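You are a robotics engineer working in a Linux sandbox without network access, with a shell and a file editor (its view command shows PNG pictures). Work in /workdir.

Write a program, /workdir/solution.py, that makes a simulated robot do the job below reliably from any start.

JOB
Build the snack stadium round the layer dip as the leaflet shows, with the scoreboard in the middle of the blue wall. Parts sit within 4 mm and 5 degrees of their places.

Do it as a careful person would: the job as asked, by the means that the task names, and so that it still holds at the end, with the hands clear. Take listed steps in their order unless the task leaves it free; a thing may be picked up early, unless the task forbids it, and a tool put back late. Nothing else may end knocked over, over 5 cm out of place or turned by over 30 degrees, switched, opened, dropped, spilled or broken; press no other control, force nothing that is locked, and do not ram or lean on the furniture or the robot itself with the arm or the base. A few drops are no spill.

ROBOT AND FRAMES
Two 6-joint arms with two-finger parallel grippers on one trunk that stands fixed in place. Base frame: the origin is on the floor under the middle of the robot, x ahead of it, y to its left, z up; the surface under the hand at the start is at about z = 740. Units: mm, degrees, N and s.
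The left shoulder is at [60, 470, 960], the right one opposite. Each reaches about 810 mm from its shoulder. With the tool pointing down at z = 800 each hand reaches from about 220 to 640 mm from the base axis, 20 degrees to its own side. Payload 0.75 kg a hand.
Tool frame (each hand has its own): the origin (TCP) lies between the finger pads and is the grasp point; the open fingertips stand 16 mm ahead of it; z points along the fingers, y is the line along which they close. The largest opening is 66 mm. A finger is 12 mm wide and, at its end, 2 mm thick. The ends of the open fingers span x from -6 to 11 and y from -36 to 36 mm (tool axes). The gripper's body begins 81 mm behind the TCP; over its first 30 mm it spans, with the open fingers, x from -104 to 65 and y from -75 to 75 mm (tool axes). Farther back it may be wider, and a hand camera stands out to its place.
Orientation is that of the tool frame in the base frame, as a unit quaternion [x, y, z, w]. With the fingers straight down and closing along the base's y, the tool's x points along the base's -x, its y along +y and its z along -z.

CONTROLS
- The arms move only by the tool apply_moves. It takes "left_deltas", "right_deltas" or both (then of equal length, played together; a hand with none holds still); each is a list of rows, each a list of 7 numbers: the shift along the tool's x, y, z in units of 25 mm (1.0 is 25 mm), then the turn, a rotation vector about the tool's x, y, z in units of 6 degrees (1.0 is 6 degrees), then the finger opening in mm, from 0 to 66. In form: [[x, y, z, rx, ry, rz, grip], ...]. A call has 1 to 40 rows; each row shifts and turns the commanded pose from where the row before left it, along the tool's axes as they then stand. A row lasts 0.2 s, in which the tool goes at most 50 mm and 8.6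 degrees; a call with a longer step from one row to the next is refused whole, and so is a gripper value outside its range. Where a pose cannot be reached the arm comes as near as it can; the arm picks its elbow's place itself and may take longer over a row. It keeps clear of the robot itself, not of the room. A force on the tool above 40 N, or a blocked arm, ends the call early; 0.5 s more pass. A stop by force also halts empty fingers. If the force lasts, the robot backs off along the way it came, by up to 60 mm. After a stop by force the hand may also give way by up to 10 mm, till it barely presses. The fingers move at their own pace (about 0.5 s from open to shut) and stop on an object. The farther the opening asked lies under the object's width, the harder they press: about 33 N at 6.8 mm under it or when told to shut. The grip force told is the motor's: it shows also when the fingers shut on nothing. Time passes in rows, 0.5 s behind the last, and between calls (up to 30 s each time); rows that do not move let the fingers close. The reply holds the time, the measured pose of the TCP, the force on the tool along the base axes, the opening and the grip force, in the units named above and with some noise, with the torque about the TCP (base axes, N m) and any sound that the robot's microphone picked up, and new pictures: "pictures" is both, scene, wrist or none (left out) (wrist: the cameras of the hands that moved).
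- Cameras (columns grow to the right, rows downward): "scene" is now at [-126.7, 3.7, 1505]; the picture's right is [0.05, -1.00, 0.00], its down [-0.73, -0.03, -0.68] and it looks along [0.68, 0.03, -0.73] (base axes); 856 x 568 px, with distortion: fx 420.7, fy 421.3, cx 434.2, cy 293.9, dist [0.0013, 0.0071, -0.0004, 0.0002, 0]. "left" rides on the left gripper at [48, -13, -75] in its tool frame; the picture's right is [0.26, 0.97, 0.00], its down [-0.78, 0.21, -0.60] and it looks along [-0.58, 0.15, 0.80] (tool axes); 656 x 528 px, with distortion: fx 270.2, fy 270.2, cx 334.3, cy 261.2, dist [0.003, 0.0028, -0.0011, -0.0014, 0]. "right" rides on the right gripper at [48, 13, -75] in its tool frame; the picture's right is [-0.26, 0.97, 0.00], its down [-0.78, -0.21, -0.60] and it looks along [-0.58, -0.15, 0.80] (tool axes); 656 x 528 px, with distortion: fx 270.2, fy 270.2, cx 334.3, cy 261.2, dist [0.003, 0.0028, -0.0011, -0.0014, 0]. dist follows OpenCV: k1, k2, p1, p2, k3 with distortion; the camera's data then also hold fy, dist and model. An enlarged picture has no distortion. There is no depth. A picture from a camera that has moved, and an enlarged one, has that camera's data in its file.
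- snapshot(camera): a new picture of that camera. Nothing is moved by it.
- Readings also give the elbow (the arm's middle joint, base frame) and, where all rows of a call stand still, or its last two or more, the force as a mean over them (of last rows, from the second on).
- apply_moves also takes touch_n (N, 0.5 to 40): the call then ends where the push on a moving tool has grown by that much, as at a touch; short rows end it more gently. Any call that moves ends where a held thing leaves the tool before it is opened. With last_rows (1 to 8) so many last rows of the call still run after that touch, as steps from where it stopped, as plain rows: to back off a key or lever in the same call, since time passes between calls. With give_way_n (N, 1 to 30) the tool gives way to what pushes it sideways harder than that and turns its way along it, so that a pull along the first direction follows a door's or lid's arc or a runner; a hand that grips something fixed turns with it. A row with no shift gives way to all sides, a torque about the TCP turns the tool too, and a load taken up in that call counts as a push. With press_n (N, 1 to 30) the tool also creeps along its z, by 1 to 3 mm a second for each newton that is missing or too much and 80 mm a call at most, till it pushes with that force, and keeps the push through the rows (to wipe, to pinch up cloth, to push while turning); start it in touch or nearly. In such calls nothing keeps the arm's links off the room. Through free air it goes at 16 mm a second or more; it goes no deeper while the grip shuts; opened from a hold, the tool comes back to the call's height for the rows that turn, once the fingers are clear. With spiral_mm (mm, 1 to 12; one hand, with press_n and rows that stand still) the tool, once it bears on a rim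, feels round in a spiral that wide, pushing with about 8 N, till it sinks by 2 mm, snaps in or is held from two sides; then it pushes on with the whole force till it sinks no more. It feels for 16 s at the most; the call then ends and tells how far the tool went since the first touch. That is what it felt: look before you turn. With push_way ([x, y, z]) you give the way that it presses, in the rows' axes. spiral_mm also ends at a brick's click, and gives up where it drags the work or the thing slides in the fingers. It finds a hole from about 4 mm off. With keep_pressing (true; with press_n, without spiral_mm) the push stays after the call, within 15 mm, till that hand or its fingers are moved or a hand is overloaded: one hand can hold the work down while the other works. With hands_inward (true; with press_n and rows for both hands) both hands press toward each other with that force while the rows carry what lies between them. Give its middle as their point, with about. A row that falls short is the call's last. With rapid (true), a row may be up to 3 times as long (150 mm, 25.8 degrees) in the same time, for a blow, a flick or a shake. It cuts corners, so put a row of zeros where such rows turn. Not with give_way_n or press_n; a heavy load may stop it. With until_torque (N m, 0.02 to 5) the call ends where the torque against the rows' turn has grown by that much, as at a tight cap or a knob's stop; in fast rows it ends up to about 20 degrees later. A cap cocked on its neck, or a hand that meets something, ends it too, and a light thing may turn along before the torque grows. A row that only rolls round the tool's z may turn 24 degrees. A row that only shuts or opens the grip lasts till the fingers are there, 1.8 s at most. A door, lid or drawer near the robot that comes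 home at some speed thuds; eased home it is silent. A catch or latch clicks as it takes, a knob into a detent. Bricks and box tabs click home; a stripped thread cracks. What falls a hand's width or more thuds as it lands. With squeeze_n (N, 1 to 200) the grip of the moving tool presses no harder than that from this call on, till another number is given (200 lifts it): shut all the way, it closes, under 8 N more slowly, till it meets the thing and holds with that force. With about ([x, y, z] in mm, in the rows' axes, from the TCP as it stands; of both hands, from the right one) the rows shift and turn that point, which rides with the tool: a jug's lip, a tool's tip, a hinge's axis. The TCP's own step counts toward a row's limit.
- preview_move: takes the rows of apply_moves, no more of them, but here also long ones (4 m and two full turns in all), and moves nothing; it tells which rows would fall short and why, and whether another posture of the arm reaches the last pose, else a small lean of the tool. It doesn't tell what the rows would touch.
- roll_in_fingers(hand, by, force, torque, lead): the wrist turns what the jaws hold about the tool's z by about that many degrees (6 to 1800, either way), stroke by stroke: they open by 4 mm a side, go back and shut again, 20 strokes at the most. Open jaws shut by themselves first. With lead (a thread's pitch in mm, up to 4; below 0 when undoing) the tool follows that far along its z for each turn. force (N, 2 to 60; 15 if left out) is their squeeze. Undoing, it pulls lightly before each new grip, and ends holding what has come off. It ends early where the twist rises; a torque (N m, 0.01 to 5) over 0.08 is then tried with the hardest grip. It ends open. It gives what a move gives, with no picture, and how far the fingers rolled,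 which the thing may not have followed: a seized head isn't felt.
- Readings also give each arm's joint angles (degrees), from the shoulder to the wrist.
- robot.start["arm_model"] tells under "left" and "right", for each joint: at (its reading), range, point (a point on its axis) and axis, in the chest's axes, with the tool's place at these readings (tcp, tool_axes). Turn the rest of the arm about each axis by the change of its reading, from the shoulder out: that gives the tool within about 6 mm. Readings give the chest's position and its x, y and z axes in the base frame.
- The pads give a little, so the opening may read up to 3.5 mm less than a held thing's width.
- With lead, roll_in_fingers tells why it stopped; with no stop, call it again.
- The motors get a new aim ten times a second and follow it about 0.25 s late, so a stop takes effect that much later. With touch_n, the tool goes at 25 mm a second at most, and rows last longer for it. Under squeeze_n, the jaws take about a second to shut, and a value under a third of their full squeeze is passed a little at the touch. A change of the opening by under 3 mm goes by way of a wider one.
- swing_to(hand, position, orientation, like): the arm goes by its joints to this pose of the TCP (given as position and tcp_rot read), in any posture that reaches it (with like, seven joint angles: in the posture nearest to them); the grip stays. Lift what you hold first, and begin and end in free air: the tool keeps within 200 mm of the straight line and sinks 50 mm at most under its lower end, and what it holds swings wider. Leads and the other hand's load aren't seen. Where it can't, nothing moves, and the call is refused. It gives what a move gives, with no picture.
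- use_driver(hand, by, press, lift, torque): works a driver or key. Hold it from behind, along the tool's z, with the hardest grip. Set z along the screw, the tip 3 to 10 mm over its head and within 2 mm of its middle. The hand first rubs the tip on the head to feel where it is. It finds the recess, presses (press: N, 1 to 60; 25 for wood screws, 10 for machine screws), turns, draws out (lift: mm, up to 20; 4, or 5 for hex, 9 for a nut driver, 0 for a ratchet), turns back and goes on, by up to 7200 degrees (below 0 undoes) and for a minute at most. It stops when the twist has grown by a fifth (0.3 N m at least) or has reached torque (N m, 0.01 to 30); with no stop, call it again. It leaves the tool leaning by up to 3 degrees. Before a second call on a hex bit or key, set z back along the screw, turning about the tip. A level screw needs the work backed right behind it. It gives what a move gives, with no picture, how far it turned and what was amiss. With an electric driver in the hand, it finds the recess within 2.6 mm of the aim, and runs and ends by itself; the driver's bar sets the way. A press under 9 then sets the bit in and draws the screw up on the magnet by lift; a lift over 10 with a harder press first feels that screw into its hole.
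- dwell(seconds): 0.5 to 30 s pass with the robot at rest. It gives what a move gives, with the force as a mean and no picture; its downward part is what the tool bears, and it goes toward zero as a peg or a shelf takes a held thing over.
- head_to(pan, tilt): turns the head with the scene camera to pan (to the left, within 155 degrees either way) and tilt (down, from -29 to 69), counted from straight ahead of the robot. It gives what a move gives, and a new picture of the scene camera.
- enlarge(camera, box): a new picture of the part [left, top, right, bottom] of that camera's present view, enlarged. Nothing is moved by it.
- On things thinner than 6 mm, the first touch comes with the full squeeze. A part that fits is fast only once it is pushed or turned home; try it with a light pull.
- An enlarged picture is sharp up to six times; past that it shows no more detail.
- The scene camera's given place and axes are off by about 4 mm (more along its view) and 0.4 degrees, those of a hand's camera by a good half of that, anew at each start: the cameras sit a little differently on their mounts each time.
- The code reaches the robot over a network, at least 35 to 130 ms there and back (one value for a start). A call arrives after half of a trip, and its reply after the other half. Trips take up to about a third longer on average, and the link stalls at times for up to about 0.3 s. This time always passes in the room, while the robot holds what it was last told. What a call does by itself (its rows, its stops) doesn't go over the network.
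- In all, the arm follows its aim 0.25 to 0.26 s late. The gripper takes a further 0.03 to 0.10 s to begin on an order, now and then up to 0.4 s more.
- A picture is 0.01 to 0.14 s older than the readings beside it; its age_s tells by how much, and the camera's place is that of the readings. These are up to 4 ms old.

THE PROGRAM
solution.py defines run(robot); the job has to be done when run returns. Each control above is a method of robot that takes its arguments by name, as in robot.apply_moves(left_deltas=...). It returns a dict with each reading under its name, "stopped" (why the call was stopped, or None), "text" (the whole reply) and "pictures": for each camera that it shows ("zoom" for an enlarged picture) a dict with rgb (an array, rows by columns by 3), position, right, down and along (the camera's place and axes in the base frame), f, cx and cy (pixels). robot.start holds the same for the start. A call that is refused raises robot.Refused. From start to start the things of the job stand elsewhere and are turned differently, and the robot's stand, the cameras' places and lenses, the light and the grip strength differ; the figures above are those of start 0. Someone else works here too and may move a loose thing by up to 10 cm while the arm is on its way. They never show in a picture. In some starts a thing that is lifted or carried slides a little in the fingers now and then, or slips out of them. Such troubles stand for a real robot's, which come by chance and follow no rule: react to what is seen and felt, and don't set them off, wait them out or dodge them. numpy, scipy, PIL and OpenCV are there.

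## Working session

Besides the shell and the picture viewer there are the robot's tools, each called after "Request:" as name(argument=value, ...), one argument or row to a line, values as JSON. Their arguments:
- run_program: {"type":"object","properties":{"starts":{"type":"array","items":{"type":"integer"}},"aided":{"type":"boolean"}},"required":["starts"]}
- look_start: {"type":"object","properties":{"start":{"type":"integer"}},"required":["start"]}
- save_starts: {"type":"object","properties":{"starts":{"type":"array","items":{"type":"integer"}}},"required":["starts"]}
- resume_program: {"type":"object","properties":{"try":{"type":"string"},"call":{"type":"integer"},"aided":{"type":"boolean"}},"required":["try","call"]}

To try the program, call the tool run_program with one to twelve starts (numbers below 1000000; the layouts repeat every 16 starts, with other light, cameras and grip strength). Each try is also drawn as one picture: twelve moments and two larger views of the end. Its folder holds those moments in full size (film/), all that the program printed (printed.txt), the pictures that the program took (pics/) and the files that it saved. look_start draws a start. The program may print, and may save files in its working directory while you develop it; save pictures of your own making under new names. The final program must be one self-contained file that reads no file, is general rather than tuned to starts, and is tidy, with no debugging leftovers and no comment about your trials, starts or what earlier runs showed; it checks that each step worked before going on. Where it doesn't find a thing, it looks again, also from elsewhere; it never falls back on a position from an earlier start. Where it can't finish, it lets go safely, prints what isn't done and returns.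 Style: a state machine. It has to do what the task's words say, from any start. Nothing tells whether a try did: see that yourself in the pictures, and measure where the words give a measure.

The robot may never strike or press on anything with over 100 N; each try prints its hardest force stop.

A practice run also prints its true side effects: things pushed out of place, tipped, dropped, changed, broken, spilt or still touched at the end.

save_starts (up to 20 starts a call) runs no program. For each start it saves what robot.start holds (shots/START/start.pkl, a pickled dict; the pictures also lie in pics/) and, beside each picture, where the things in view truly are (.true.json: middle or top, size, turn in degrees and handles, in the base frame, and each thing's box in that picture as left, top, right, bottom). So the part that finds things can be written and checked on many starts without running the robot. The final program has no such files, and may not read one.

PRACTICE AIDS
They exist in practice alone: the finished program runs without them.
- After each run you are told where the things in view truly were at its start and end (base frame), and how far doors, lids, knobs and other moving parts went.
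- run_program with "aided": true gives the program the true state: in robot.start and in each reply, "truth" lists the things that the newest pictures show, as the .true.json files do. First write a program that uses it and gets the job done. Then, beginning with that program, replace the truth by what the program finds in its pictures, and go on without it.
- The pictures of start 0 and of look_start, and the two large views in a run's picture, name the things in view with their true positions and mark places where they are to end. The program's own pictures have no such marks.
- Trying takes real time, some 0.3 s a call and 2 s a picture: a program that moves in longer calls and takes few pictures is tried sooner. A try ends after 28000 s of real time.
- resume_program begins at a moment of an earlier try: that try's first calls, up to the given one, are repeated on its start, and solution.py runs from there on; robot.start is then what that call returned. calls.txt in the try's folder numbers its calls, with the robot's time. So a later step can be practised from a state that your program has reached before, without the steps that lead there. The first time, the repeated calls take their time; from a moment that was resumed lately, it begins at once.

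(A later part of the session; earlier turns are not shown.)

```bash
cd /workdir; cat src/p7_*.py src/p7b*.py src/p7c*.py
```

```text
# ---------------------------------------------------------------------------
# Travel: clear paths through free air
# ---------------------------------------------------------------------------

TRAVEL_GAP = 14.0


class Pilot:
    """Takes an arm, and what it holds, up over all parts and down to a pose."""

    def __init__(self, world, arm):
        self.arm, self.cargo, self.headroom = arm, world.cargo(arm), world.headroom
        self.bodies = [(hand_boxes(max(arm.grip, arm.width), arm.side), np.eye(4))]
        if self.cargo:
            self.bodies.append((self.cargo.shape.solid, self.cargo.place))
        self.things = Solids(world.things([self.cargo]) + world.other(arm).solids())
        self.room = Solids(world.room())

    def lowest(self, tool):
        return min(lowest(boxes, tool @ place) for boxes, place in self.bodies)

    def levelled(self, tool):
        if not (self.cargo and self.cargo.kind.level):
            return tool
        up = (tool @ self.cargo.place)[:3, 2]
        return nudged(tool, np.r_[0, 0, 0, unit(np.cross(up, Z)) * np.arccos(np.clip(up[2], -1, 1))])

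    def climb(self, tool):
        """Poses from this one up to the headroom."""
        rise = max(0.0, self.headroom - self.lowest(tool))
        return [self.arm.eased(shifted(tool, Z * h), 0.6 * h) for h in np.linspace(0, rise, int(np.ceil(rise / 15)) + 1)]

    def cruise(self, tools):
        """Joint angles from pose to pose, kept level and above the headroom."""
        corners = np.array([self.arm.angles_for(tool) for tool in tools])
        if not np.isfinite(corners).all():
            return corners
        path = [corners[0]]
        for a, b in zip(corners, corners[1:]):
            for q in np.linspace(a, b, int(np.abs(b - a).max() / (3 * DEG)) + 2)[1:]:
                tool = self.levelled(self.arm.pose_at(q))
                rise = max(0.0, self.headroom - self.lowest(tool))
                plain = rise < 0.1 and not (self.cargo and self.cargo.kind.level)
                path.append(q if plain else self.arm.angles_for(self.arm.eased(shifted(tool, Z * rise))))

    def gap(self, path):
        """The least gap along a path; minus infinity if the arm cannot follow it."""
        if not np.isfinite(path).all() or np.abs(np.diff(path, axis=0)).max(initial=0) > 30 * DEG:
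            return -np.inf
        tools = np.array([self.arm.pose_at(q) for q in path])
        boxes, places = zip(*(self.arm.link_solids(q)[0] for q in path))
        return min(self.things.gap(boxes[0], np.array(places)).min(),
                   *(solids.gap(boxes, tools @ place).min() for solids in (self.things, self.room) for boxes, place in self.bodies))

    def detours(self, tool):
        return [[], [self.arm.eased(shifted(tool, Z * 90))], [self.arm.eased(shifted(tool, -80 * tool[:3, 2]))]]

    def way_down(self, tool):
        path = np.array([self.arm.reach(step) for step in self.climb(tool)[::-1]])
        if self.gap(path) < 0:
            raise Setback(f"the way down is not clear for the {self.arm.hand} arm")
        return path

    def path_to(self, tool):
        up, down = self.climb(self.arm.world), self.climb(tool)[::-1]
        rising, sinking = np.array([self.arm.reach(step) for step in up]), self.way_down(tool)
        hub = self.arm.eased(self.levelled(pose((400, 380 * self.arm.side, 1080), tool_turn(-20 * self.arm.side, 25))))
        wanted = min(TRAVEL_GAP, self.gap(rising[-1:]) - 1, self.gap(sinking[:1]) - 1)
        best_gap, best = -np.inf, None
        for middle, first, last in itertools.product(([], [hub]), self.detours(up[-1]), self.detours(down[0])):
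            path = self.cruise([up[-1], *first, *middle, *last, down[0]])
            gap = self.gap(path)
            if gap > best_gap:
                best_gap, best = gap, path
            if gap >= wanted:
                break
        if best_gap < min(4.0, wanted):
            raise Setback(f"no clear path for the {self.arm.hand} arm")
        return [*rising[1:], *best[1:], *sinking]

    def sink(self, tool):
        self.arm.swing(self.way_down(tool), 0.3)

    def go(self, tool):
        self.arm.swing(self.path_to(tool), 0.7 if self.cargo else 1.0)


# ---------------------------------------------------------------------------
# Planning: which hand takes a part, by which grasp, and where the other takes it over
# ---------------------------------------------------------------------------

LEAST_GAP = 1.5
PLAYS = (8.0, 5.0, 3.0, 2.0)
WAY_OUT = np.array([0.0, 12, 26, 45, 70])
LIFT = 12.0
HANDOVER_COST = 10.0
GOOD_ENOUGH = 0.7
HANDOVER_SPOTS = np.array([(x, y, 0.0) for x in (350, 430) for y in (-90, 0, 90)])
LEVEL_TURNS = turn_about(2, np.arange(0, 360, 10) * DEG)
ANY_TURNS = np.array([turn_about(2, yaw * DEG) @ turn_about(1, lean * DEG) @ turn_about(2, spin)
                      for lean, count in ((0, 1), (25, 6), (50, 8), (75, 12), (100, 12), (125, 8))
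                      for spin in np.arange(count) * 2 * np.pi / count for yaw in range(0, 360, 20)])


def closeness(gap):
    """The cost of passing things at this gap."""
    return np.where(gap < LEAST_GAP, np.inf, (np.maximum(8 - gap, 0) / 3) ** 2)


@dataclass
class Move:
    """A hand takes or leaves a part at a pose, with this opening, coming or going along this way."""
    cost: float = np.inf
    arm: Arm = None
    grasp: Grasp = None
    place: np.ndarray = None
    opening: float = WIDEST
    way: np.ndarray = None

    @property
    def tool(self):
        return self.place @ self.grasp.tool

    def backed(self, distance):
        return shifted(self.tool, self.way * distance)


def cheapest(moves):
    return min(moves, key=lambda move: move.cost, default=Move())


def rate_moves(arm, shape, grasps, place, obstacles, rise):
    """For each grasp, the best move at a pose of the part, which also has to rise from there."""
    moves = [Move() for _ in grasps]
    tools = place @ np.array([grasp.tool for grasp in grasps])
    effort = np.maximum(arm.strain(tools), arm.strain(shifted_each(tools, Z * rise)))
    effort[lowest(body_boxes(arm.side), tools) < TABLE + 25] = np.inf
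    others, everything = Solids(obstacles), Solids([*obstacles, (shape.solid, place)])
    for width in {grasp.width for grasp in grasps}:
        live = np.flatnonzero(np.isfinite(effort) & [grasp.width == width for grasp in grasps])
        shut = hand_boxes(width, arm.side)
        live = live[others.gap(shut, tools[live]) >= LEAST_GAP]
        rising = least_gap(others, shut, tools[live], Z, np.linspace(0, rise, 4))
        for play, ways in itertools.product(PLAYS, (np.tile(Z, (len(live), 1)), -tools[live, :3, 2])):
            opening = min(width + 2 * play, WIDEST)
            gaps = np.minimum(rising, least_gap(everything, hand_boxes(opening, arm.side), tools[live], ways, WAY_OUT))
            costs = closeness(gaps) + np.maximum(effort[live], arm.strain(shifted_each(tools[live], ways * 45)))
            for index, cost, way in zip(live, costs, ways):
                if cost < moves[index].cost:
                    moves[index] = Move(cost, arm, grasps[index], place, opening, way)
    return moves


def shifted_each(tools, shifts):
    result = tools.copy()
    result[:, :3, 3] += shifts
    return result


def least_gap(solids, boxes, tools, ways, distances):
    return np.min([solids.gap(boxes, shifted_each(tools, ways * distance)) for distance in distances], axis=0)


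class Planner:
    """The cheapest ways for the parts of one kind into one seat."""

    def __init__(self, world, seat, obstacles):
        self.world, self.seat, self.kind, self.obstacles = world, seat, seat.kind, obstacles
        self.puts = {arm: self.rate_puts(arm, self.kind.grasps) for arm in world.arms}
        self.holding = np.array([grasp.holding for grasp in self.kind.grasps])
        self.finish = {arm: np.array([move.cost for move in self.puts[arm]]) for arm in world.arms}

    def rate_puts(self, arm, grasps):
        goal = self.seat.goal(self.world.base)
        options = [rate_moves(arm, self.kind.shape, grasps, goal @ upright(yaw=yaw), self.obstacles, self.seat.depth + LIFT)
                   for yaw in range(0, 360, self.kind.period)]
        return [replace(move, cost=move.cost + grasp.guiding) for grasp, move in zip(grasps, map(cheapest, zip(*options)))]

    def least_costs(self, arm, passes):
        """For each grasp, a lower bound on the cost from holding the part to having it seated."""
        onward = HANDOVER_COST + self.least_costs(self.world.other(arm), passes - 1).min() if passes else np.inf
        return self.holding + np.minimum(self.finish[arm], onward)

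    def take(self, part, passes, limit=np.inf):
        """The best way to pick a part up, with the cost of all that follows."""
        options = []
        for arm in self.world.arms:
            moves = rate_moves(arm, part.shape, self.kind.grasps, part.world, self.obstacles, part.rise)
            options += [(move.cost + part.misgivings(move) + bound, move, put)
                        for move, bound, put in zip(moves, self.least_costs(arm, passes), self.puts[arm]) if move.arm]
        best = Move()
        for bound, move, put in sorted(options, key=lambda option: option[0])[:80]:
            limit = min(limit, best.cost - GOOD_ENOUGH)
            if bound >= limit:
                break
            spent = move.cost + part.misgivings(move) + move.grasp.holding
            rest = self.onward(move.arm, move.grasp, put, passes, limit - spent)
            best = cheapest([best, replace(move, cost=spent + rest.cost)])
        return best

    def onward(self, giver, held, put, passes, limit=np.inf):
        """From a hold: to put the part in its seat, or the other hand's move to take it over."""
        if not passes:
            return put
        best, taker = put, self.world.other(giver)
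        bounds = HANDOVER_COST + self.least_costs(taker, passes - 1)
        live = np.flatnonzero(bounds < min(best.cost, limit))
        crowding = self.crowding(giver, held, taker, [self.kind.grasps[index] for index in live])
        for bound, index, crowded in sorted(zip(bounds[live] + crowding, live, crowding))[:30 // passes ** 2]:
            if bound >= min(best.cost, limit):
                break
            move = self.meeting(giver, held, taker, self.kind.grasps[index])
            spent = HANDOVER_COST + crowded + move.cost + self.holding[index]
            if spent < min(best.cost, limit):
                rest = self.onward(taker, move.grasp, self.puts[taker][index], passes - 1, min(best.cost, limit) - spent)
                best = cheapest([best, replace(move, cost=spent + rest.cost)])
        return best

    def crowding(self, giver, held, taker, grasps):
        """The cost of both hands being on the part, while one comes and the other goes."""
        if not grasps:
            return np.zeros(0)
        tools = np.array([grasp.tool for grasp in grasps])
        staying = Solids([(hand_boxes(held.width, giver.side), held.tool)])
        coming = least_gap(staying, hand_boxes(max(grasp.width for grasp in grasps) + 2 * PLAYS[0], taker.side),
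                           tools, -tools[:, :3, 2], WAY_OUT)
        going = Solids([(hand_boxes(held.width + 2 * PLAYS[0], giver.side), held.tool @ pose(-Z * way)) for way in WAY_OUT])
        return closeness(np.minimum(coming, going.gap(hand_boxes(min(grasp.width for grasp in grasps), taker.side), tools)) - 2)

    def meeting(self, giver, held, taker, grasp):
        """The best pose of the part in the air between the two hands."""
        turns = LEVEL_TURNS if self.kind.level else ANY_TURNS
        turns = turns[(turns @ (grasp.tool - held.tool)[:3, 2])[:, 1] * giver.side > 0.6]
        places = np.tile(np.eye(4), (len(turns), len(HANDOVER_SPOTS), 1, 1))
        places[..., :3, :3] = turns[:, None]
        places[..., :3, 3] = HANDOVER_SPOTS - (turns @ (held.tool + grasp.tool)[:3, 3] / 2)[:, None]
        places = places.reshape(-1, 4, 4)
        if not len(places):
            return Move()
        hand = hand_boxes(WIDEST)
        places[:, 2, 3] += self.world.headroom + 3 - np.min(
            [lowest(hand, places @ held.tool), lowest(hand, places @ grasp.tool), lowest(self.kind.shape.solid, places)], axis=0)
        costs = giver.strain(places @ held.tool) + (1 - places[:, 2, 2]) + np.maximum(
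            taker.strain(places @ grasp.tool), taker.strain(places @ grasp.tool @ pose(-Z * WAY_OUT[-1])))
        costs += np.maximum(giver.strain(places @ held.tool @ pose(-Z * WAY_OUT[-1])) - 1, 0)
        place = places[np.argmin(costs)]
        return Move(costs.min(), taker, grasp, place, min(grasp.width + 2 * PLAYS[0], WIDEST), -(place @ grasp.tool)[:3, 2])


# ---------------------------------------------------------------------------
# Errands: what to do next, so that every part and every seat is within reach
# ---------------------------------------------------------------------------

EASY = 5.0
PULLS = (24.0, 43.0)
SPARE_SPOTS = np.array([(x, y, 0.0) for x in range(250, 541, 15) for y in range(-450, 451, 25)])


@dataclass
class Errand:
    """A part to be taken by a move, and then seated, dragged to an end pose, or else put aside."""
    part: Part
    move: Move
    seat: Seat = None
    planner: Planner = None
    passes: int = 0
    end: np.ndarray = None
    turn: np.ndarray = None
    misses: int = 0


def dragged(part, point, pull):
    """Where a flat part ends when it is pulled over the table by one of its points."""
    lever = carry(part.world, point) * (1, 1, 0) - part.world[:3, 3] * (1, 1, 0)
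    size = 0.27 * np.linalg.norm(np.ptp(part.shape.bounds, axis=0)[:2])
    turn = np.cross(lever, pull) / (size ** 2 + lever @ lever)
    return nudged(part.world, np.r_[pull - np.cross(turn, lever), turn])


class Foreman:
    def __init__(self, world):
        self.world = world
        self.reserved = []
        self.base_plan = None
        self.prepared = False

    def next_errand(self, seat):
        """An errand on the way to filling a seat, or None if there is no way."""
        errand = None if self.prepared else self.base_errand() or self.stranded_errand()
        self.prepared = errand is None
        if errand:
            return errand
        world = self.world
        planners = {part: Planner(world, seat, world.obstacles([part])) for part in world.free(seat.kind)}
        if seat.kind.pinches:
            errand = self.delivery(planners, 0, 2 * EASY)
            for part in sorted(planners, key=lambda part: (part.shifts, abs(part.world[1, 3] - world.base.world[1, 3]))):
                errand = errand or self.fetching(part)
        return errand or self.delivery(planners, 1) or self.delivery(planners, 2)

    def delivery(self, planners, passes, limit=np.inf):
        """The cheapest errand that takes one of some parts to the seat, with so many handovers at most."""
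        best = None
        for part, planner in planners.items():
            move = planner.take(part, passes, limit)
            if move.cost < limit:
                best, limit = Errand(part, move, planner.seat, planner, passes), move.cost
        return best

    def foreseen(self, seat):
        """What will stand about when a seat's turn comes, less the free parts of its own kind."""
        world = self.world
        earlier = world.seats[:world.seats.index(seat)]
        used = [part for part in world.known if any(part.kind is other.kind for other in (*earlier, seat))]
        return world.obstacles(used) + [(other.kind.shape.solid, other.goal(world.base)) for other in earlier]

    def last_seat(self, kind):
        return [seat for seat in self.world.seats if seat.kind is kind][-1]

    @property
    def small_parts(self):
        return [part for part in self.world.known if part.kind.pinches and part.on is None]

    # Bringing the far seats within reach

    def awkwardness(self, place, limit=np.inf):
        """How hard the far seats would be to fill if the base stood at this place."""
        world, total = self.world, 0.0
        for seat in reversed([seat for seat in world.seats if seat.place[1, 3] > 0]):
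            built = [(other.kind.shape.solid, place @ other.place) for other in world.seats[:world.seats.index(seat)]]
            moved = replace(seat, place=inverse(world.base.world) @ place @ seat.place)
            planner = Planner(world, moved, world.room() + built + [(world.base.shape.solid, place)])
            total += np.clip(min(planner.least_costs(arm, 0).min() for arm in world.arms) - EASY, 0, 100)
            if total >= limit:
                break
        return total

    def plan_base(self):
        """The grasps and the end pose for drawing the base nearer, if that is worth while."""
        world, base = self.world, self.world.base
        others = Solids(world.things([base, *self.small_parts]))
        best, plan = self.awkwardness(base.world) - EASY, ()
        for pull, x in itertools.product(PULLS, (0, 60, -60)):
            grasps = [grasp for grasp in base.kind.grasps if grasp.tool[0, 3] == x]
            end = dragged(base, grasps[0].tool[:3, 3], -pull * X)
            if best > 0 and others.gap(base.shape.solid, end)[0] > 4:
                cost = self.awkwardness(end, best)
                if cost < best:
                    best, plan = cost - 1, (grasps, end)
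        return plan

    def base_errand(self):
        if self.base_plan is None:
            self.base_plan = self.plan_base()
        return self.handling(self.world.base, *self.base_plan) if self.base_plan and not self.world.base.shifts else None

    # Bringing the far parts within reach

    def stranded_errand(self):
        """Fetch a part that the growing stadium would cut off."""
        for part in sorted(self.small_parts, key=lambda part: part.place[0, 3]):
            seat = self.last_seat(part.kind)
            later = self.grip(part, part.kind.grasps, self.foreseen(seat))
            errand = later.cost > EASY and self.fetching(part)
            if errand:
                return errand
        return None

    def fetching(self, part, depth=0):
        """Put a small part aside, after drawing the holder back if it is in the hand's way."""
        world, holder = self.world, self.world.holder
        if part not in self.small_parts or part.shifts > 1 or depth > 2:
            return None
        grasps = part.kind.grasps + part.kind.pinches
        best, end = self.grip(part, grasps, world.obstacles(self.small_parts)).cost, None
        if holder.place is not None and not holder.shifts:
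            group = [holder, *world.riders(holder)]
            for pull in PULLS:
                shift = -pull * holder.world[:3, 0] * np.sign(holder.world[0, 0])
                moved = [(other.shape.solid, shifted(other.world, shift)) for other in group]
                cost = self.grip(part, grasps, world.obstacles(self.small_parts + group) + moved).cost if best > EASY else best
                if cost < best - 3:
                    best, end = cost, shifted(holder.world, shift)
        return end is not None and self.handling(holder, holder.kind.grasps, end, depth) or self.handling(part, grasps, None, depth)

    def grip(self, part, grasps, obstacles, end=None):
        """The best move to take a part, or to drag it to an end pose and leave it there."""
        moves = []
        for arm in self.world.arms:
            taking = rate_moves(arm, part.shape, grasps, part.world, obstacles, part.rise * (end is None))
            leaving = taking if end is None else rate_moves(arm, part.shape, grasps, end, obstacles, 0)
            moves += [replace(move, cost=max(move.cost, last.cost) + move.grasp.holding + part.misgivings(move))
                      for move, last in zip(taking, leaving) if move.arm]
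        return cheapest(moves)

    def handling(self, part, grasps, end=None, depth=0):
        """The errand to drag a part or put it aside, or one that first clears the way for that."""
        world = self.world
        small = [other for other in self.small_parts if other is not part]
        ideal, actual = (self.grip(part, grasps, world.obstacles([part, *away]), end) for away in (small, []))
        if not ideal.arm:
            return None
        places = [part.world] if end is None else [part.world, end]
        swept = [(hand_boxes(ideal.opening, ideal.arm.side), replace(ideal, place=place).backed(distance))
                 for place in places for distance in WAY_OUT]
        run_over = [] if end is None else [other for other in small if Solids(solids_of([other])).gap(part.shape.solid, end)[0] < 8]
        if not run_over and actual.cost <= ideal.cost + 2:
            return Errand(part, actual, end=end)
        self.reserved += swept + [(part.shape.solid, places[-1])]
        nearest = min(run_over or small, key=lambda other: Solids(swept).gap(other.shape.solid, other.world)[0])
        return self.fetching(nearest, depth + 1) or (Errand(part, actual, end=end) if actual.arm and not run_over else None)

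    def spare_move(self, part, arm, held):
        """Where a hand can leave a part on the table so that it is easy to take on to its seat."""
        world = self.world
        seat = next(seat for seat in world.seats if seat.part is None)
        seat, detour = (seat, 3 * EASY) if seat.kind is part.kind else (self.last_seat(part.kind), 3 * EASY / part.kind.count)
        radius = np.abs(part.shape.bounds[:, :2]).max()
        spots = SPARE_SPOTS[world.bare(SPARE_SPOTS, 0.5 * radius + 12)]
        places = shifted(upright(z=TABLE), spots)[:, None] @ np.array([upright(yaw=yaw) for yaw in range(0, 360, 15)])
        gaps = Solids(world.things([part]) + self.reserved).gap(part.shape.solid, places).reshape(places.shape[:2])
        planner = Planner(world, seat, self.foreseen(seat))
        bounds = {taker: planner.holding + np.minimum(planner.finish[taker], detour) for taker in world.arms}
        wanted = {taker: np.argsort(bounds[taker])[:24] for taker in world.arms}
        bounds = {taker: bounds[taker][wanted[taker]] for taker in world.arms}
        costs = np.where(gaps > 20, arm.strain(places @ held.tool), np.inf) + np.min(
            [taker.strain(places @ part.kind.grasps[index].tool) + bound
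             for taker in world.arms for index, bound in zip(wanted[taker], bounds[taker])], axis=0).clip(max=50)
        options = [(costs[row, column], places[row, column]) for row in range(len(spots)) for column in np.argsort(costs[row])[:3]]
        best = Move()
        for bound, place in sorted(options, key=lambda option: option[0])[:200]:
            if bound >= best.cost - GOOD_ENOUGH:
                break
            move = rate_moves(arm, part.shape, [held], place, world.obstacles([part]), LIFT)[0]
            if move.arm:
                obstacles = planner.obstacles + solids_of([other for other in world.free(part.kind) if other is not part])
                again = min(taking.cost + bound for taker in world.arms for taking, bound in zip(rate_moves(
                    taker, part.shape, [part.kind.grasps[index] for index in wanted[taker]], place, obstacles, part.rise), bounds[taker]))
                best = cheapest([best, replace(move, cost=move.cost + min(again, 50))])
        return best
```

```bash
cd /workdir; cat src/p8*.py
```

```text
# ---------------------------------------------------------------------------
# The state machine
# ---------------------------------------------------------------------------

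BASE_DOUBT = spread((1.5, 1.5, 0), (0, 0, 0.4))
SEATED_DOUBT = spread((0.8, 0.8, 0.3), (0.4, 0.4, 2))
LEFT_DOUBT = spread(1.5, (1.5, 1.5, 2))
HOVER = 2.5
ENTRY = 14.0
MOST_LAG = 5.0
SEARCH_OFFSETS = [(0, 0), (0, 0), (1, 0), (-1, 0), (0, 1), (0, -1), (1, 1), (-1, -1), (1, -1), (-1, 1)]
MOST_SETBACKS = 8

# Views of the base for calibrating an arm: heading, tilt, distance and the aim's offset to the arm's side.
CALIBRATION_VIEWS = [(0, 0, 200, 120), (-60, 15, 190, 90), (60, 20, 190, 90), (0, 35, 220, 0), (-115, -10, 170, 120), (90, 0, 170, 140)]


class State(Enum):
    SURVEY = auto()
    CALIBRATE = auto()
    CHOOSE = auto()
    APPROACH = auto()
    GRASP = auto()
    DRAG = auto()
    LIFT = auto()
    ROUTE = auto()
    MEET = auto()
    TAKE_OVER = auto()
    CARRY = auto()
    ALIGN = auto()
    PUSH = auto()
    RELEASE = auto()
    RECOVER = auto()
    SEARCH = auto()
    INSPECT = auto()
    GIVE_UP = auto()
    DONE = auto()


class Builder:
    """Each state is a method of its name that returns the next state."""

    def __init__(self, robot):
        self.robot = robot
        self.world = World(robot)
        self.foreman = Foreman(self.world)
        self.errand = None
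        self.holds = {}
        self.setbacks = 0

    def run(self, state=State.SURVEY):
        while state is not State.DONE:
            try:
                state = getattr(self, state.name.lower())()
            except (Setback, self.robot.Refused) as setback:
                print(f"{state.name}: {setback}")
                self.setbacks += 1
                state = State.RECOVER if self.setbacks < MOST_SETBACKS else State.GIVE_UP

    # What the states share

    @property
    def part(self):
        return self.errand.part

    @property
    def move(self):
        return self.errand.move

    @property
    def arm(self):
        return self.errand.move.arm

    def travel(self, arm, tool):
        arm.assume(arm.errors)
        Pilot(self.world, arm).go(tool)

    def park(self, arm):
        if max(gap_between(arm.world, arm.parked)) > 30:
            self.travel(arm, arm.parked)
        if not arm.synced:
            arm.sync(arm.q)

    def observe(self, arms, doubts, focus):
        """Correct some parts, the first of which must show, from these hands' cameras and the head's."""
        pictures = [self.world.hand_picture(arm) for arm in arms] + [self.world.scene_picture(focus)]
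        self.world.confirm(pictures, {**doubts, **{arm: HAND_DOUBT for arm in arms}})
        return pictures[-1]

    def observe_target(self, focus):
        """Look at the part that a hand is about to take, and aim the move at it."""
        part = self.part
        if part.on in self.world.arms:
            picture = self.observe(self.world.arms, {part: part.hold_doubt()}, focus)
        else:
            picture = self.observe([self.arm], {part: STANDING_DOUBT}, focus)
        self.move.place = part.world
        return picture

    def observe_hold(self):
        self.observe([self.part.on], {self.part: self.part.hold_doubt()}, self.part.corners)

    def observe_seat(self, doubt):
        """Look at the part together with what it goes into."""
        seat, doubts = self.errand.seat, {self.part: doubt}
        if seat.depth:
            doubts.update({self.world.base: BASE_DOUBT, **{host.part: SEATED_DOUBT for host in seat.hosts}})
        self.observe([self.arm], doubts, np.vstack([self.part.corners, carry(self.goal, self.part.shape.corners)]))

    @property
    def goal(self):
        return self.errand.seat.goal(self.world.base) @ self.errand.turn

    @property
    def aim(self):
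        """The goal, moved a little to each side in turn when the part keeps missing its socket."""
        return self.goal @ upright(*np.multiply(SEARCH_OFFSETS[self.errand.misses], 0.4 + self.errand.seat.play))

    def tool_at(self, height):
        return shifted(self.aim, Z * height) @ inverse(self.part.place)

    def misfit(self, goal):
        """How far the part's foot is from a pose: sideways, and in height at its lowest and highest corner."""
        foot = corners_of(self.part.shape.solid[0]) * (1, 1, 0)
        offsets = carry(inverse(goal) @ self.part.world, foot) - foot
        return np.abs(offsets[:, :2]).max(), offsets[:, 2].min(), offsets[:, 2].max()

    def let_go(self, move):
        """Stop pressing, open the fingers and back out."""
        arm = move.arm
        arm.load = 0.0
        arm.relax()
        arm.set_grip(move.opening)
        near, far = (shifted(arm.world, move.way * distance) for distance in WAY_OUT[-2:])
        arm.line(arm.eased(near, 10), arm.eased(far, 30))

    # Getting ready

    def survey(self):
        world = self.world
        for arm in world.arms:
            arm.sync(arm.angles_for(arm.parked))
        world.aim_head()
        finder = Finder(world.panorama())
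        world.find_base(finder)
        if world.base.place is None:
            raise Setback("the base is not to be seen")
        world.level_head(finder.picture)
        world.find_lost(finder)
        return State.CALIBRATE

    def calibrate(self):
        world, base = self.world, self.world.base
        for arm in world.arms:
            bearing = np.arctan2(*(carry(base.world, -60 * arm.side * X) - arm.linkage.shoulder)[1::-1]) / DEG
            views = []
            for heading, tilt, distance, offset in CALIBRATION_VIEWS:
                turn = tool_turn(bearing + heading * arm.side, tilt)
                place = carry(base.world, (-offset * arm.side, -20, BASE_TOP)) - turn @ unit(Z - 0.2 * X) * distance
                place[2] = max(place[2], world.headroom + 20)
                self.travel(arm, arm.eased(pose(place, turn)))
                views += world.locate_camera(arm)
            if len(views) < 4:
                raise Setback(f"the {arm.hand} camera does not show the base well")
            arm.calibrate(views)
            self.park(arm)
        return State.CHOOSE

    def choose(self):
        seat = next((seat for seat in self.world.seats if seat.part is None), None)
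        if seat is None:
            return State.INSPECT
        self.errand = self.foreman.next_errand(seat)
        if self.errand is None:
            raise Setback(f"no {seat.kind.name} can be brought to its place")
        return State.APPROACH

    # Taking a part

    def approach(self):
        """Bring the open hand to where it sees the part, and check that nothing has been moved."""
        world, arm, part, planned = self.world, self.arm, self.part, self.move.place
        if part.on not in world.arms:
            self.park(world.other(arm))
        hover = self.move.backed(WAY_OUT[-1])
        self.travel(arm, arm.eased(shifted(hover, Z * max(0.0, TABLE + 115 - hover[2, 3]))))
        arm.set_grip(self.move.opening)
        if part.on in world.arms:
            self.observe_target(part.corners)
            return State.GRASP
        picture = self.observe_target(carry(pose(self.move.tool[:3, 3]), corners_of(box(90, 130, (-30, 30)))))
        near = [other for other in world.known if other is not part and other.kind.loose and other.on is None]
        for other in world.recheck(picture, near):
            raise Setback(f"the {other.name} has been moved")
        if max(gap_between(planned, part.world)) > 10:
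            return State.CHOOSE
        return State.GRASP

    def grasp(self):
        world, arm, part, move = self.world, self.arm, self.part, self.move
        distances = np.arange(15.0, WAY_OUT[-1] + 1, 5)
        clear = Solids(solids_of([part])).gap(finger_boxes(0), move.backed(distances[:, None])) > 4
        distance = distances[np.argmax(clear) if clear.any() else -1]
        arm.line(*(arm.eased(move.backed(step), 30) for step in (max(distance, WAY_OUT[-2]), distance)))
        self.observe_target(part.corners)
        things = Solids(world.things() + world.other(arm).solids())
        if things.gap(hand_boxes(move.opening, arm.side), move.backed(WAY_OUT[:, None])).min() < -0.5:
            raise Setback(f"there is no room to grasp the {part.name}")
        arm.settle(arm.eased(move.backed(distance), 30), 0.8, 2)
        arm.line(move.tool, speed=0.15)
        arm.settle(move.tool, 0.8, 2)
        if gap_between(arm.world, move.tool)[0] > 4:
            raise Setback(f"the fingers do not get round the {part.name}")
        arm.set_grip(0.0)
        square = move.grasp.squared or move.grasp
        if not square.width - 6 < arm.width < move.grasp.width + 4:
            raise Setback(f"the fingers have not closed on the {part.name}")
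        self.holds[arm] = square if arm.width < square.width + 1 else move.grasp
        if self.errand.end is not None:
            return State.DRAG
        return State.TAKE_OVER if part.on in world.arms else State.LIFT

    def drag(self):
        world, arm, part, end = self.world, self.arm, self.part, self.errand.end
        riders = world.riders(part)
        for rider in riders:
            rider.move_to(part)
        part.shifts += 1
        arm.line(end @ inverse(part.world) @ arm.world, speed=0.1)
        part.place = end
        for rider in riders:
            rider.move_to(None)
        self.let_go(self.move)
        self.foreman.reserved = []
        self.park(arm)
        picture = world.scene_picture(np.vstack([other.corners for other in (part, *riders)]))
        world.confirm([picture], {part: spread((4, 4, 0), (0, 0, 2))})
        world.recheck(picture, riders)
        return State.CHOOSE

    def lift(self):
        arm, part = self.arm, self.part
        part.on, part.place = arm, inverse(self.holds[arm].tool)
        arm.load = part.kind.mass
        arm.line(arm.eased(shifted(arm.world, Z * part.rise), 10), speed=0.15)
        self.observe_hold()
        return State.ROUTE

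    def route(self):
        """Decide, from how the part now sits in the hand, whether to put it down or to pass it on."""
        world, errand, part = self.world, self.errand, self.part
        arm = part.on
        grasps = [self.holds[arm]]
        if max(gap_between(self.holds[arm].tool, inverse(part.place))) > 4:
            grasps.insert(0, replace(self.holds[arm], tool=inverse(part.place)))
        move, planner = Move(), errand.planner
        for passes, held in itertools.product(range(max(errand.passes, 0), errand.passes + 1 if part.kind.pinches else 3), grasps):
            if planner and not move.arm:
                move = planner.onward(arm, held, planner.rate_puts(arm, [held])[0], passes)
        for held in grasps:
            if not move.arm and not part.kind.foot:
                move, errand.planner = self.foreman.spare_move(part, arm, held), None
                errand.seat = move.arm and Seat("spare place", part.kind, inverse(world.base.world) @ move.place, 0, 3)
        if not move.arm:
            raise Setback(f"there is no way on for the {part.name}")
        errand.move = move
        if move.arm is not arm:
            errand.passes -= 1
            return State.MEET
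        errand.turn = inverse(errand.seat.goal(world.base)) @ move.place
        return State.CARRY

    def meet(self):
        self.park(self.arm)
        self.travel(self.part.on, self.move.place @ inverse(self.part.place))
        self.observe_hold()
        self.move.place = self.part.world
        return State.APPROACH

    def take_over(self):
        arm, part, giver = self.arm, self.part, self.part.on
        part.on, part.place = arm, inverse(self.holds[arm].tool)
        opening = min(self.holds[giver].width + 2 * PLAYS[0], WIDEST)
        self.let_go(Move(arm=giver, opening=opening, way=-giver.world[:3, 2]))
        arm.load = part.kind.mass
        self.park(giver)
        self.observe_hold()
        return State.ROUTE

    # Seating a part

    def carry(self):
        arm, part, height = self.arm, self.part, self.errand.seat.depth + LIFT
        self.park(self.world.other(arm))
        hold = part.place
        self.travel(arm, Pilot(self.world, arm).climb(self.tool_at(height))[-1])
        self.observe_seat(part.hold_doubt())
        if max(gap_between(inverse(hold), inverse(part.place))) > 4:
            return State.ROUTE
        Pilot(self.world, arm).sink(self.tool_at(height))
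        self.observe_seat(part.hold_doubt() / 2)
        return State.ALIGN

    def align(self):
        """Hover just over the socket, till a look shows that little is left to correct."""
        arm, seat = self.arm, self.errand.seat
        for _ in range(4):
            self.hover()
            before = inverse(self.goal) @ self.part.world
            self.observe_seat(self.part.hold_doubt() / 2)
            if self.misfit(self.goal @ before)[0] < 0.3 + seat.play:
                self.hover()
                return State.PUSH
        raise Setback(f"the {self.part.name} does not hold still over its place")

    def hover(self):
        seat = self.errand.seat
        for _ in range(6):
            side, low, high = self.misfit(self.aim)
            if side < 0.15 + 0.35 * seat.play and seat.depth + 0.8 < low and high < seat.depth + HOVER + 2.5:
                break
            self.arm.line(self.tool_at(seat.depth + HOVER), speed=0.1)

    def descend(self, floor):
        """Lower the part to a height over its place, or till something bears it."""
        arm, height = self.arm, self.misfit(self.goal)[1]
        while True:
            height -= 6 if ENTRY < height < self.errand.seat.depth - ENTRY else 3
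            arm.follow([arm.reach(self.tool_at(height))], learn=False)
            now = np.mean(self.misfit(self.goal)[1:])
            if now < floor + 0.5 or now - height > MOST_LAG:
                return

    def push(self):
        arm, errand, depth = self.arm, self.errand, self.errand.seat.depth
        if not depth:
            self.descend(-4)
            return State.RELEASE
        for floor in (depth - ENTRY if depth > 2 * ENTRY else 0, 0, 0):
            self.descend(floor)
            self.observe_seat(self.part.hold_doubt())
            _, low, high = self.misfit(self.goal)
            if high < 3:
                return State.RELEASE
            if high > depth - 4:
                break
        arm.line(shifted(arm.world, Z * (depth + HOVER + 3 - low)), speed=0.1)
        errand.misses = (errand.misses + 1) % len(SEARCH_OFFSETS)
        if not errand.misses:
            raise Setback(f"the {self.part.name} does not go into its place")
        self.observe_seat(self.part.hold_doubt() / 2)
        return State.ALIGN

    def release(self):
        world, part, seat = self.world, self.part, self.errand.seat
        part.move_to(world.base if seat.depth else None)
        if not seat.depth:
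            part.place = upright(*part.place[:2, 3], TABLE, yaw_of(part.place))
            part.shifts += 1
        self.let_go(self.move)
        self.observe_seat(LEFT_DOUBT)
        if seat.depth and not world.sits(part, seat):
            part.rise = seat.depth + LIFT
            raise Setback(f"the {part.name} does not sit in its place")
        if seat.depth:
            seat.part, self.setbacks = part, 0
            print(f"{seat.name}: placed")
        return State.CHOOSE

    # When things go wrong, and at the end

    def recover(self):
        """Find out what the hands hold, and get the empty ones clear."""
        world, errand = self.world, self.errand
        if errand is None:
            return State.SEARCH if world.base.place is not None else State.SURVEY
        part, move = errand.part, errand.move
        part.failed.append((move.arm, move.grasp))
        if part.on in world.arms and not self.still_held():
            part.on.load = 0.0
            part.on = part.place = None
        for arm in sorted(world.arms, key=lambda arm: arm is part.on):
            if arm is part.on:
                arm.line(*Pilot(world, arm).climb(arm.world), speed=0.2)
                if not arm.synced:
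                    arm.sync(arm.q)
                return State.ROUTE
            if max(gap_between(arm.world, arm.parked)) > 30:
                self.let_go(move if arm is move.arm else Move(arm=arm, way=-arm.world[:3, 2]))
                self.park(arm)
        self.errand = None
        return State.SEARCH

    def still_held(self):
        try:
            self.observe_hold()
        except Setback:
            return False
        return True

    def search(self):
        """Check where everything is, and look for what is lost."""
        world = self.world
        for arm in world.arms:
            self.park(arm)
        picture = world.panorama()
        world.confirm([picture], {world.base: BASE_DOUBT})
        for part in world.recheck(picture, [part for part in world.known if part.kind.loose]):
            world.forget(part)
        if world.lost:
            world.find_lost(Finder(picture))
        return State.CHOOSE

    def inspect(self):
        world = self.world
        for arm in world.arms:
            self.park(arm)
        seated = [seat.part for seat in world.seats]
        picture = world.scene_picture(np.vstack([part.corners for part in (world.base, *seated)]))
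        world.confirm([picture], {world.base: BASE_DOUBT})
        gone = world.recheck(picture, seated)
        for seat in world.seats:
            if seat.part in gone or not world.sits(seat.part, seat):
                print(f"{seat.name}: seems to be out of place")
        print("The stadium is built.")
        return State.DONE

    def give_up(self):
        print("Not done:", ", ".join(seat.name for seat in self.world.seats if seat.part is None))
        return State.DONE


def run(robot):
    Builder(robot).run()
```

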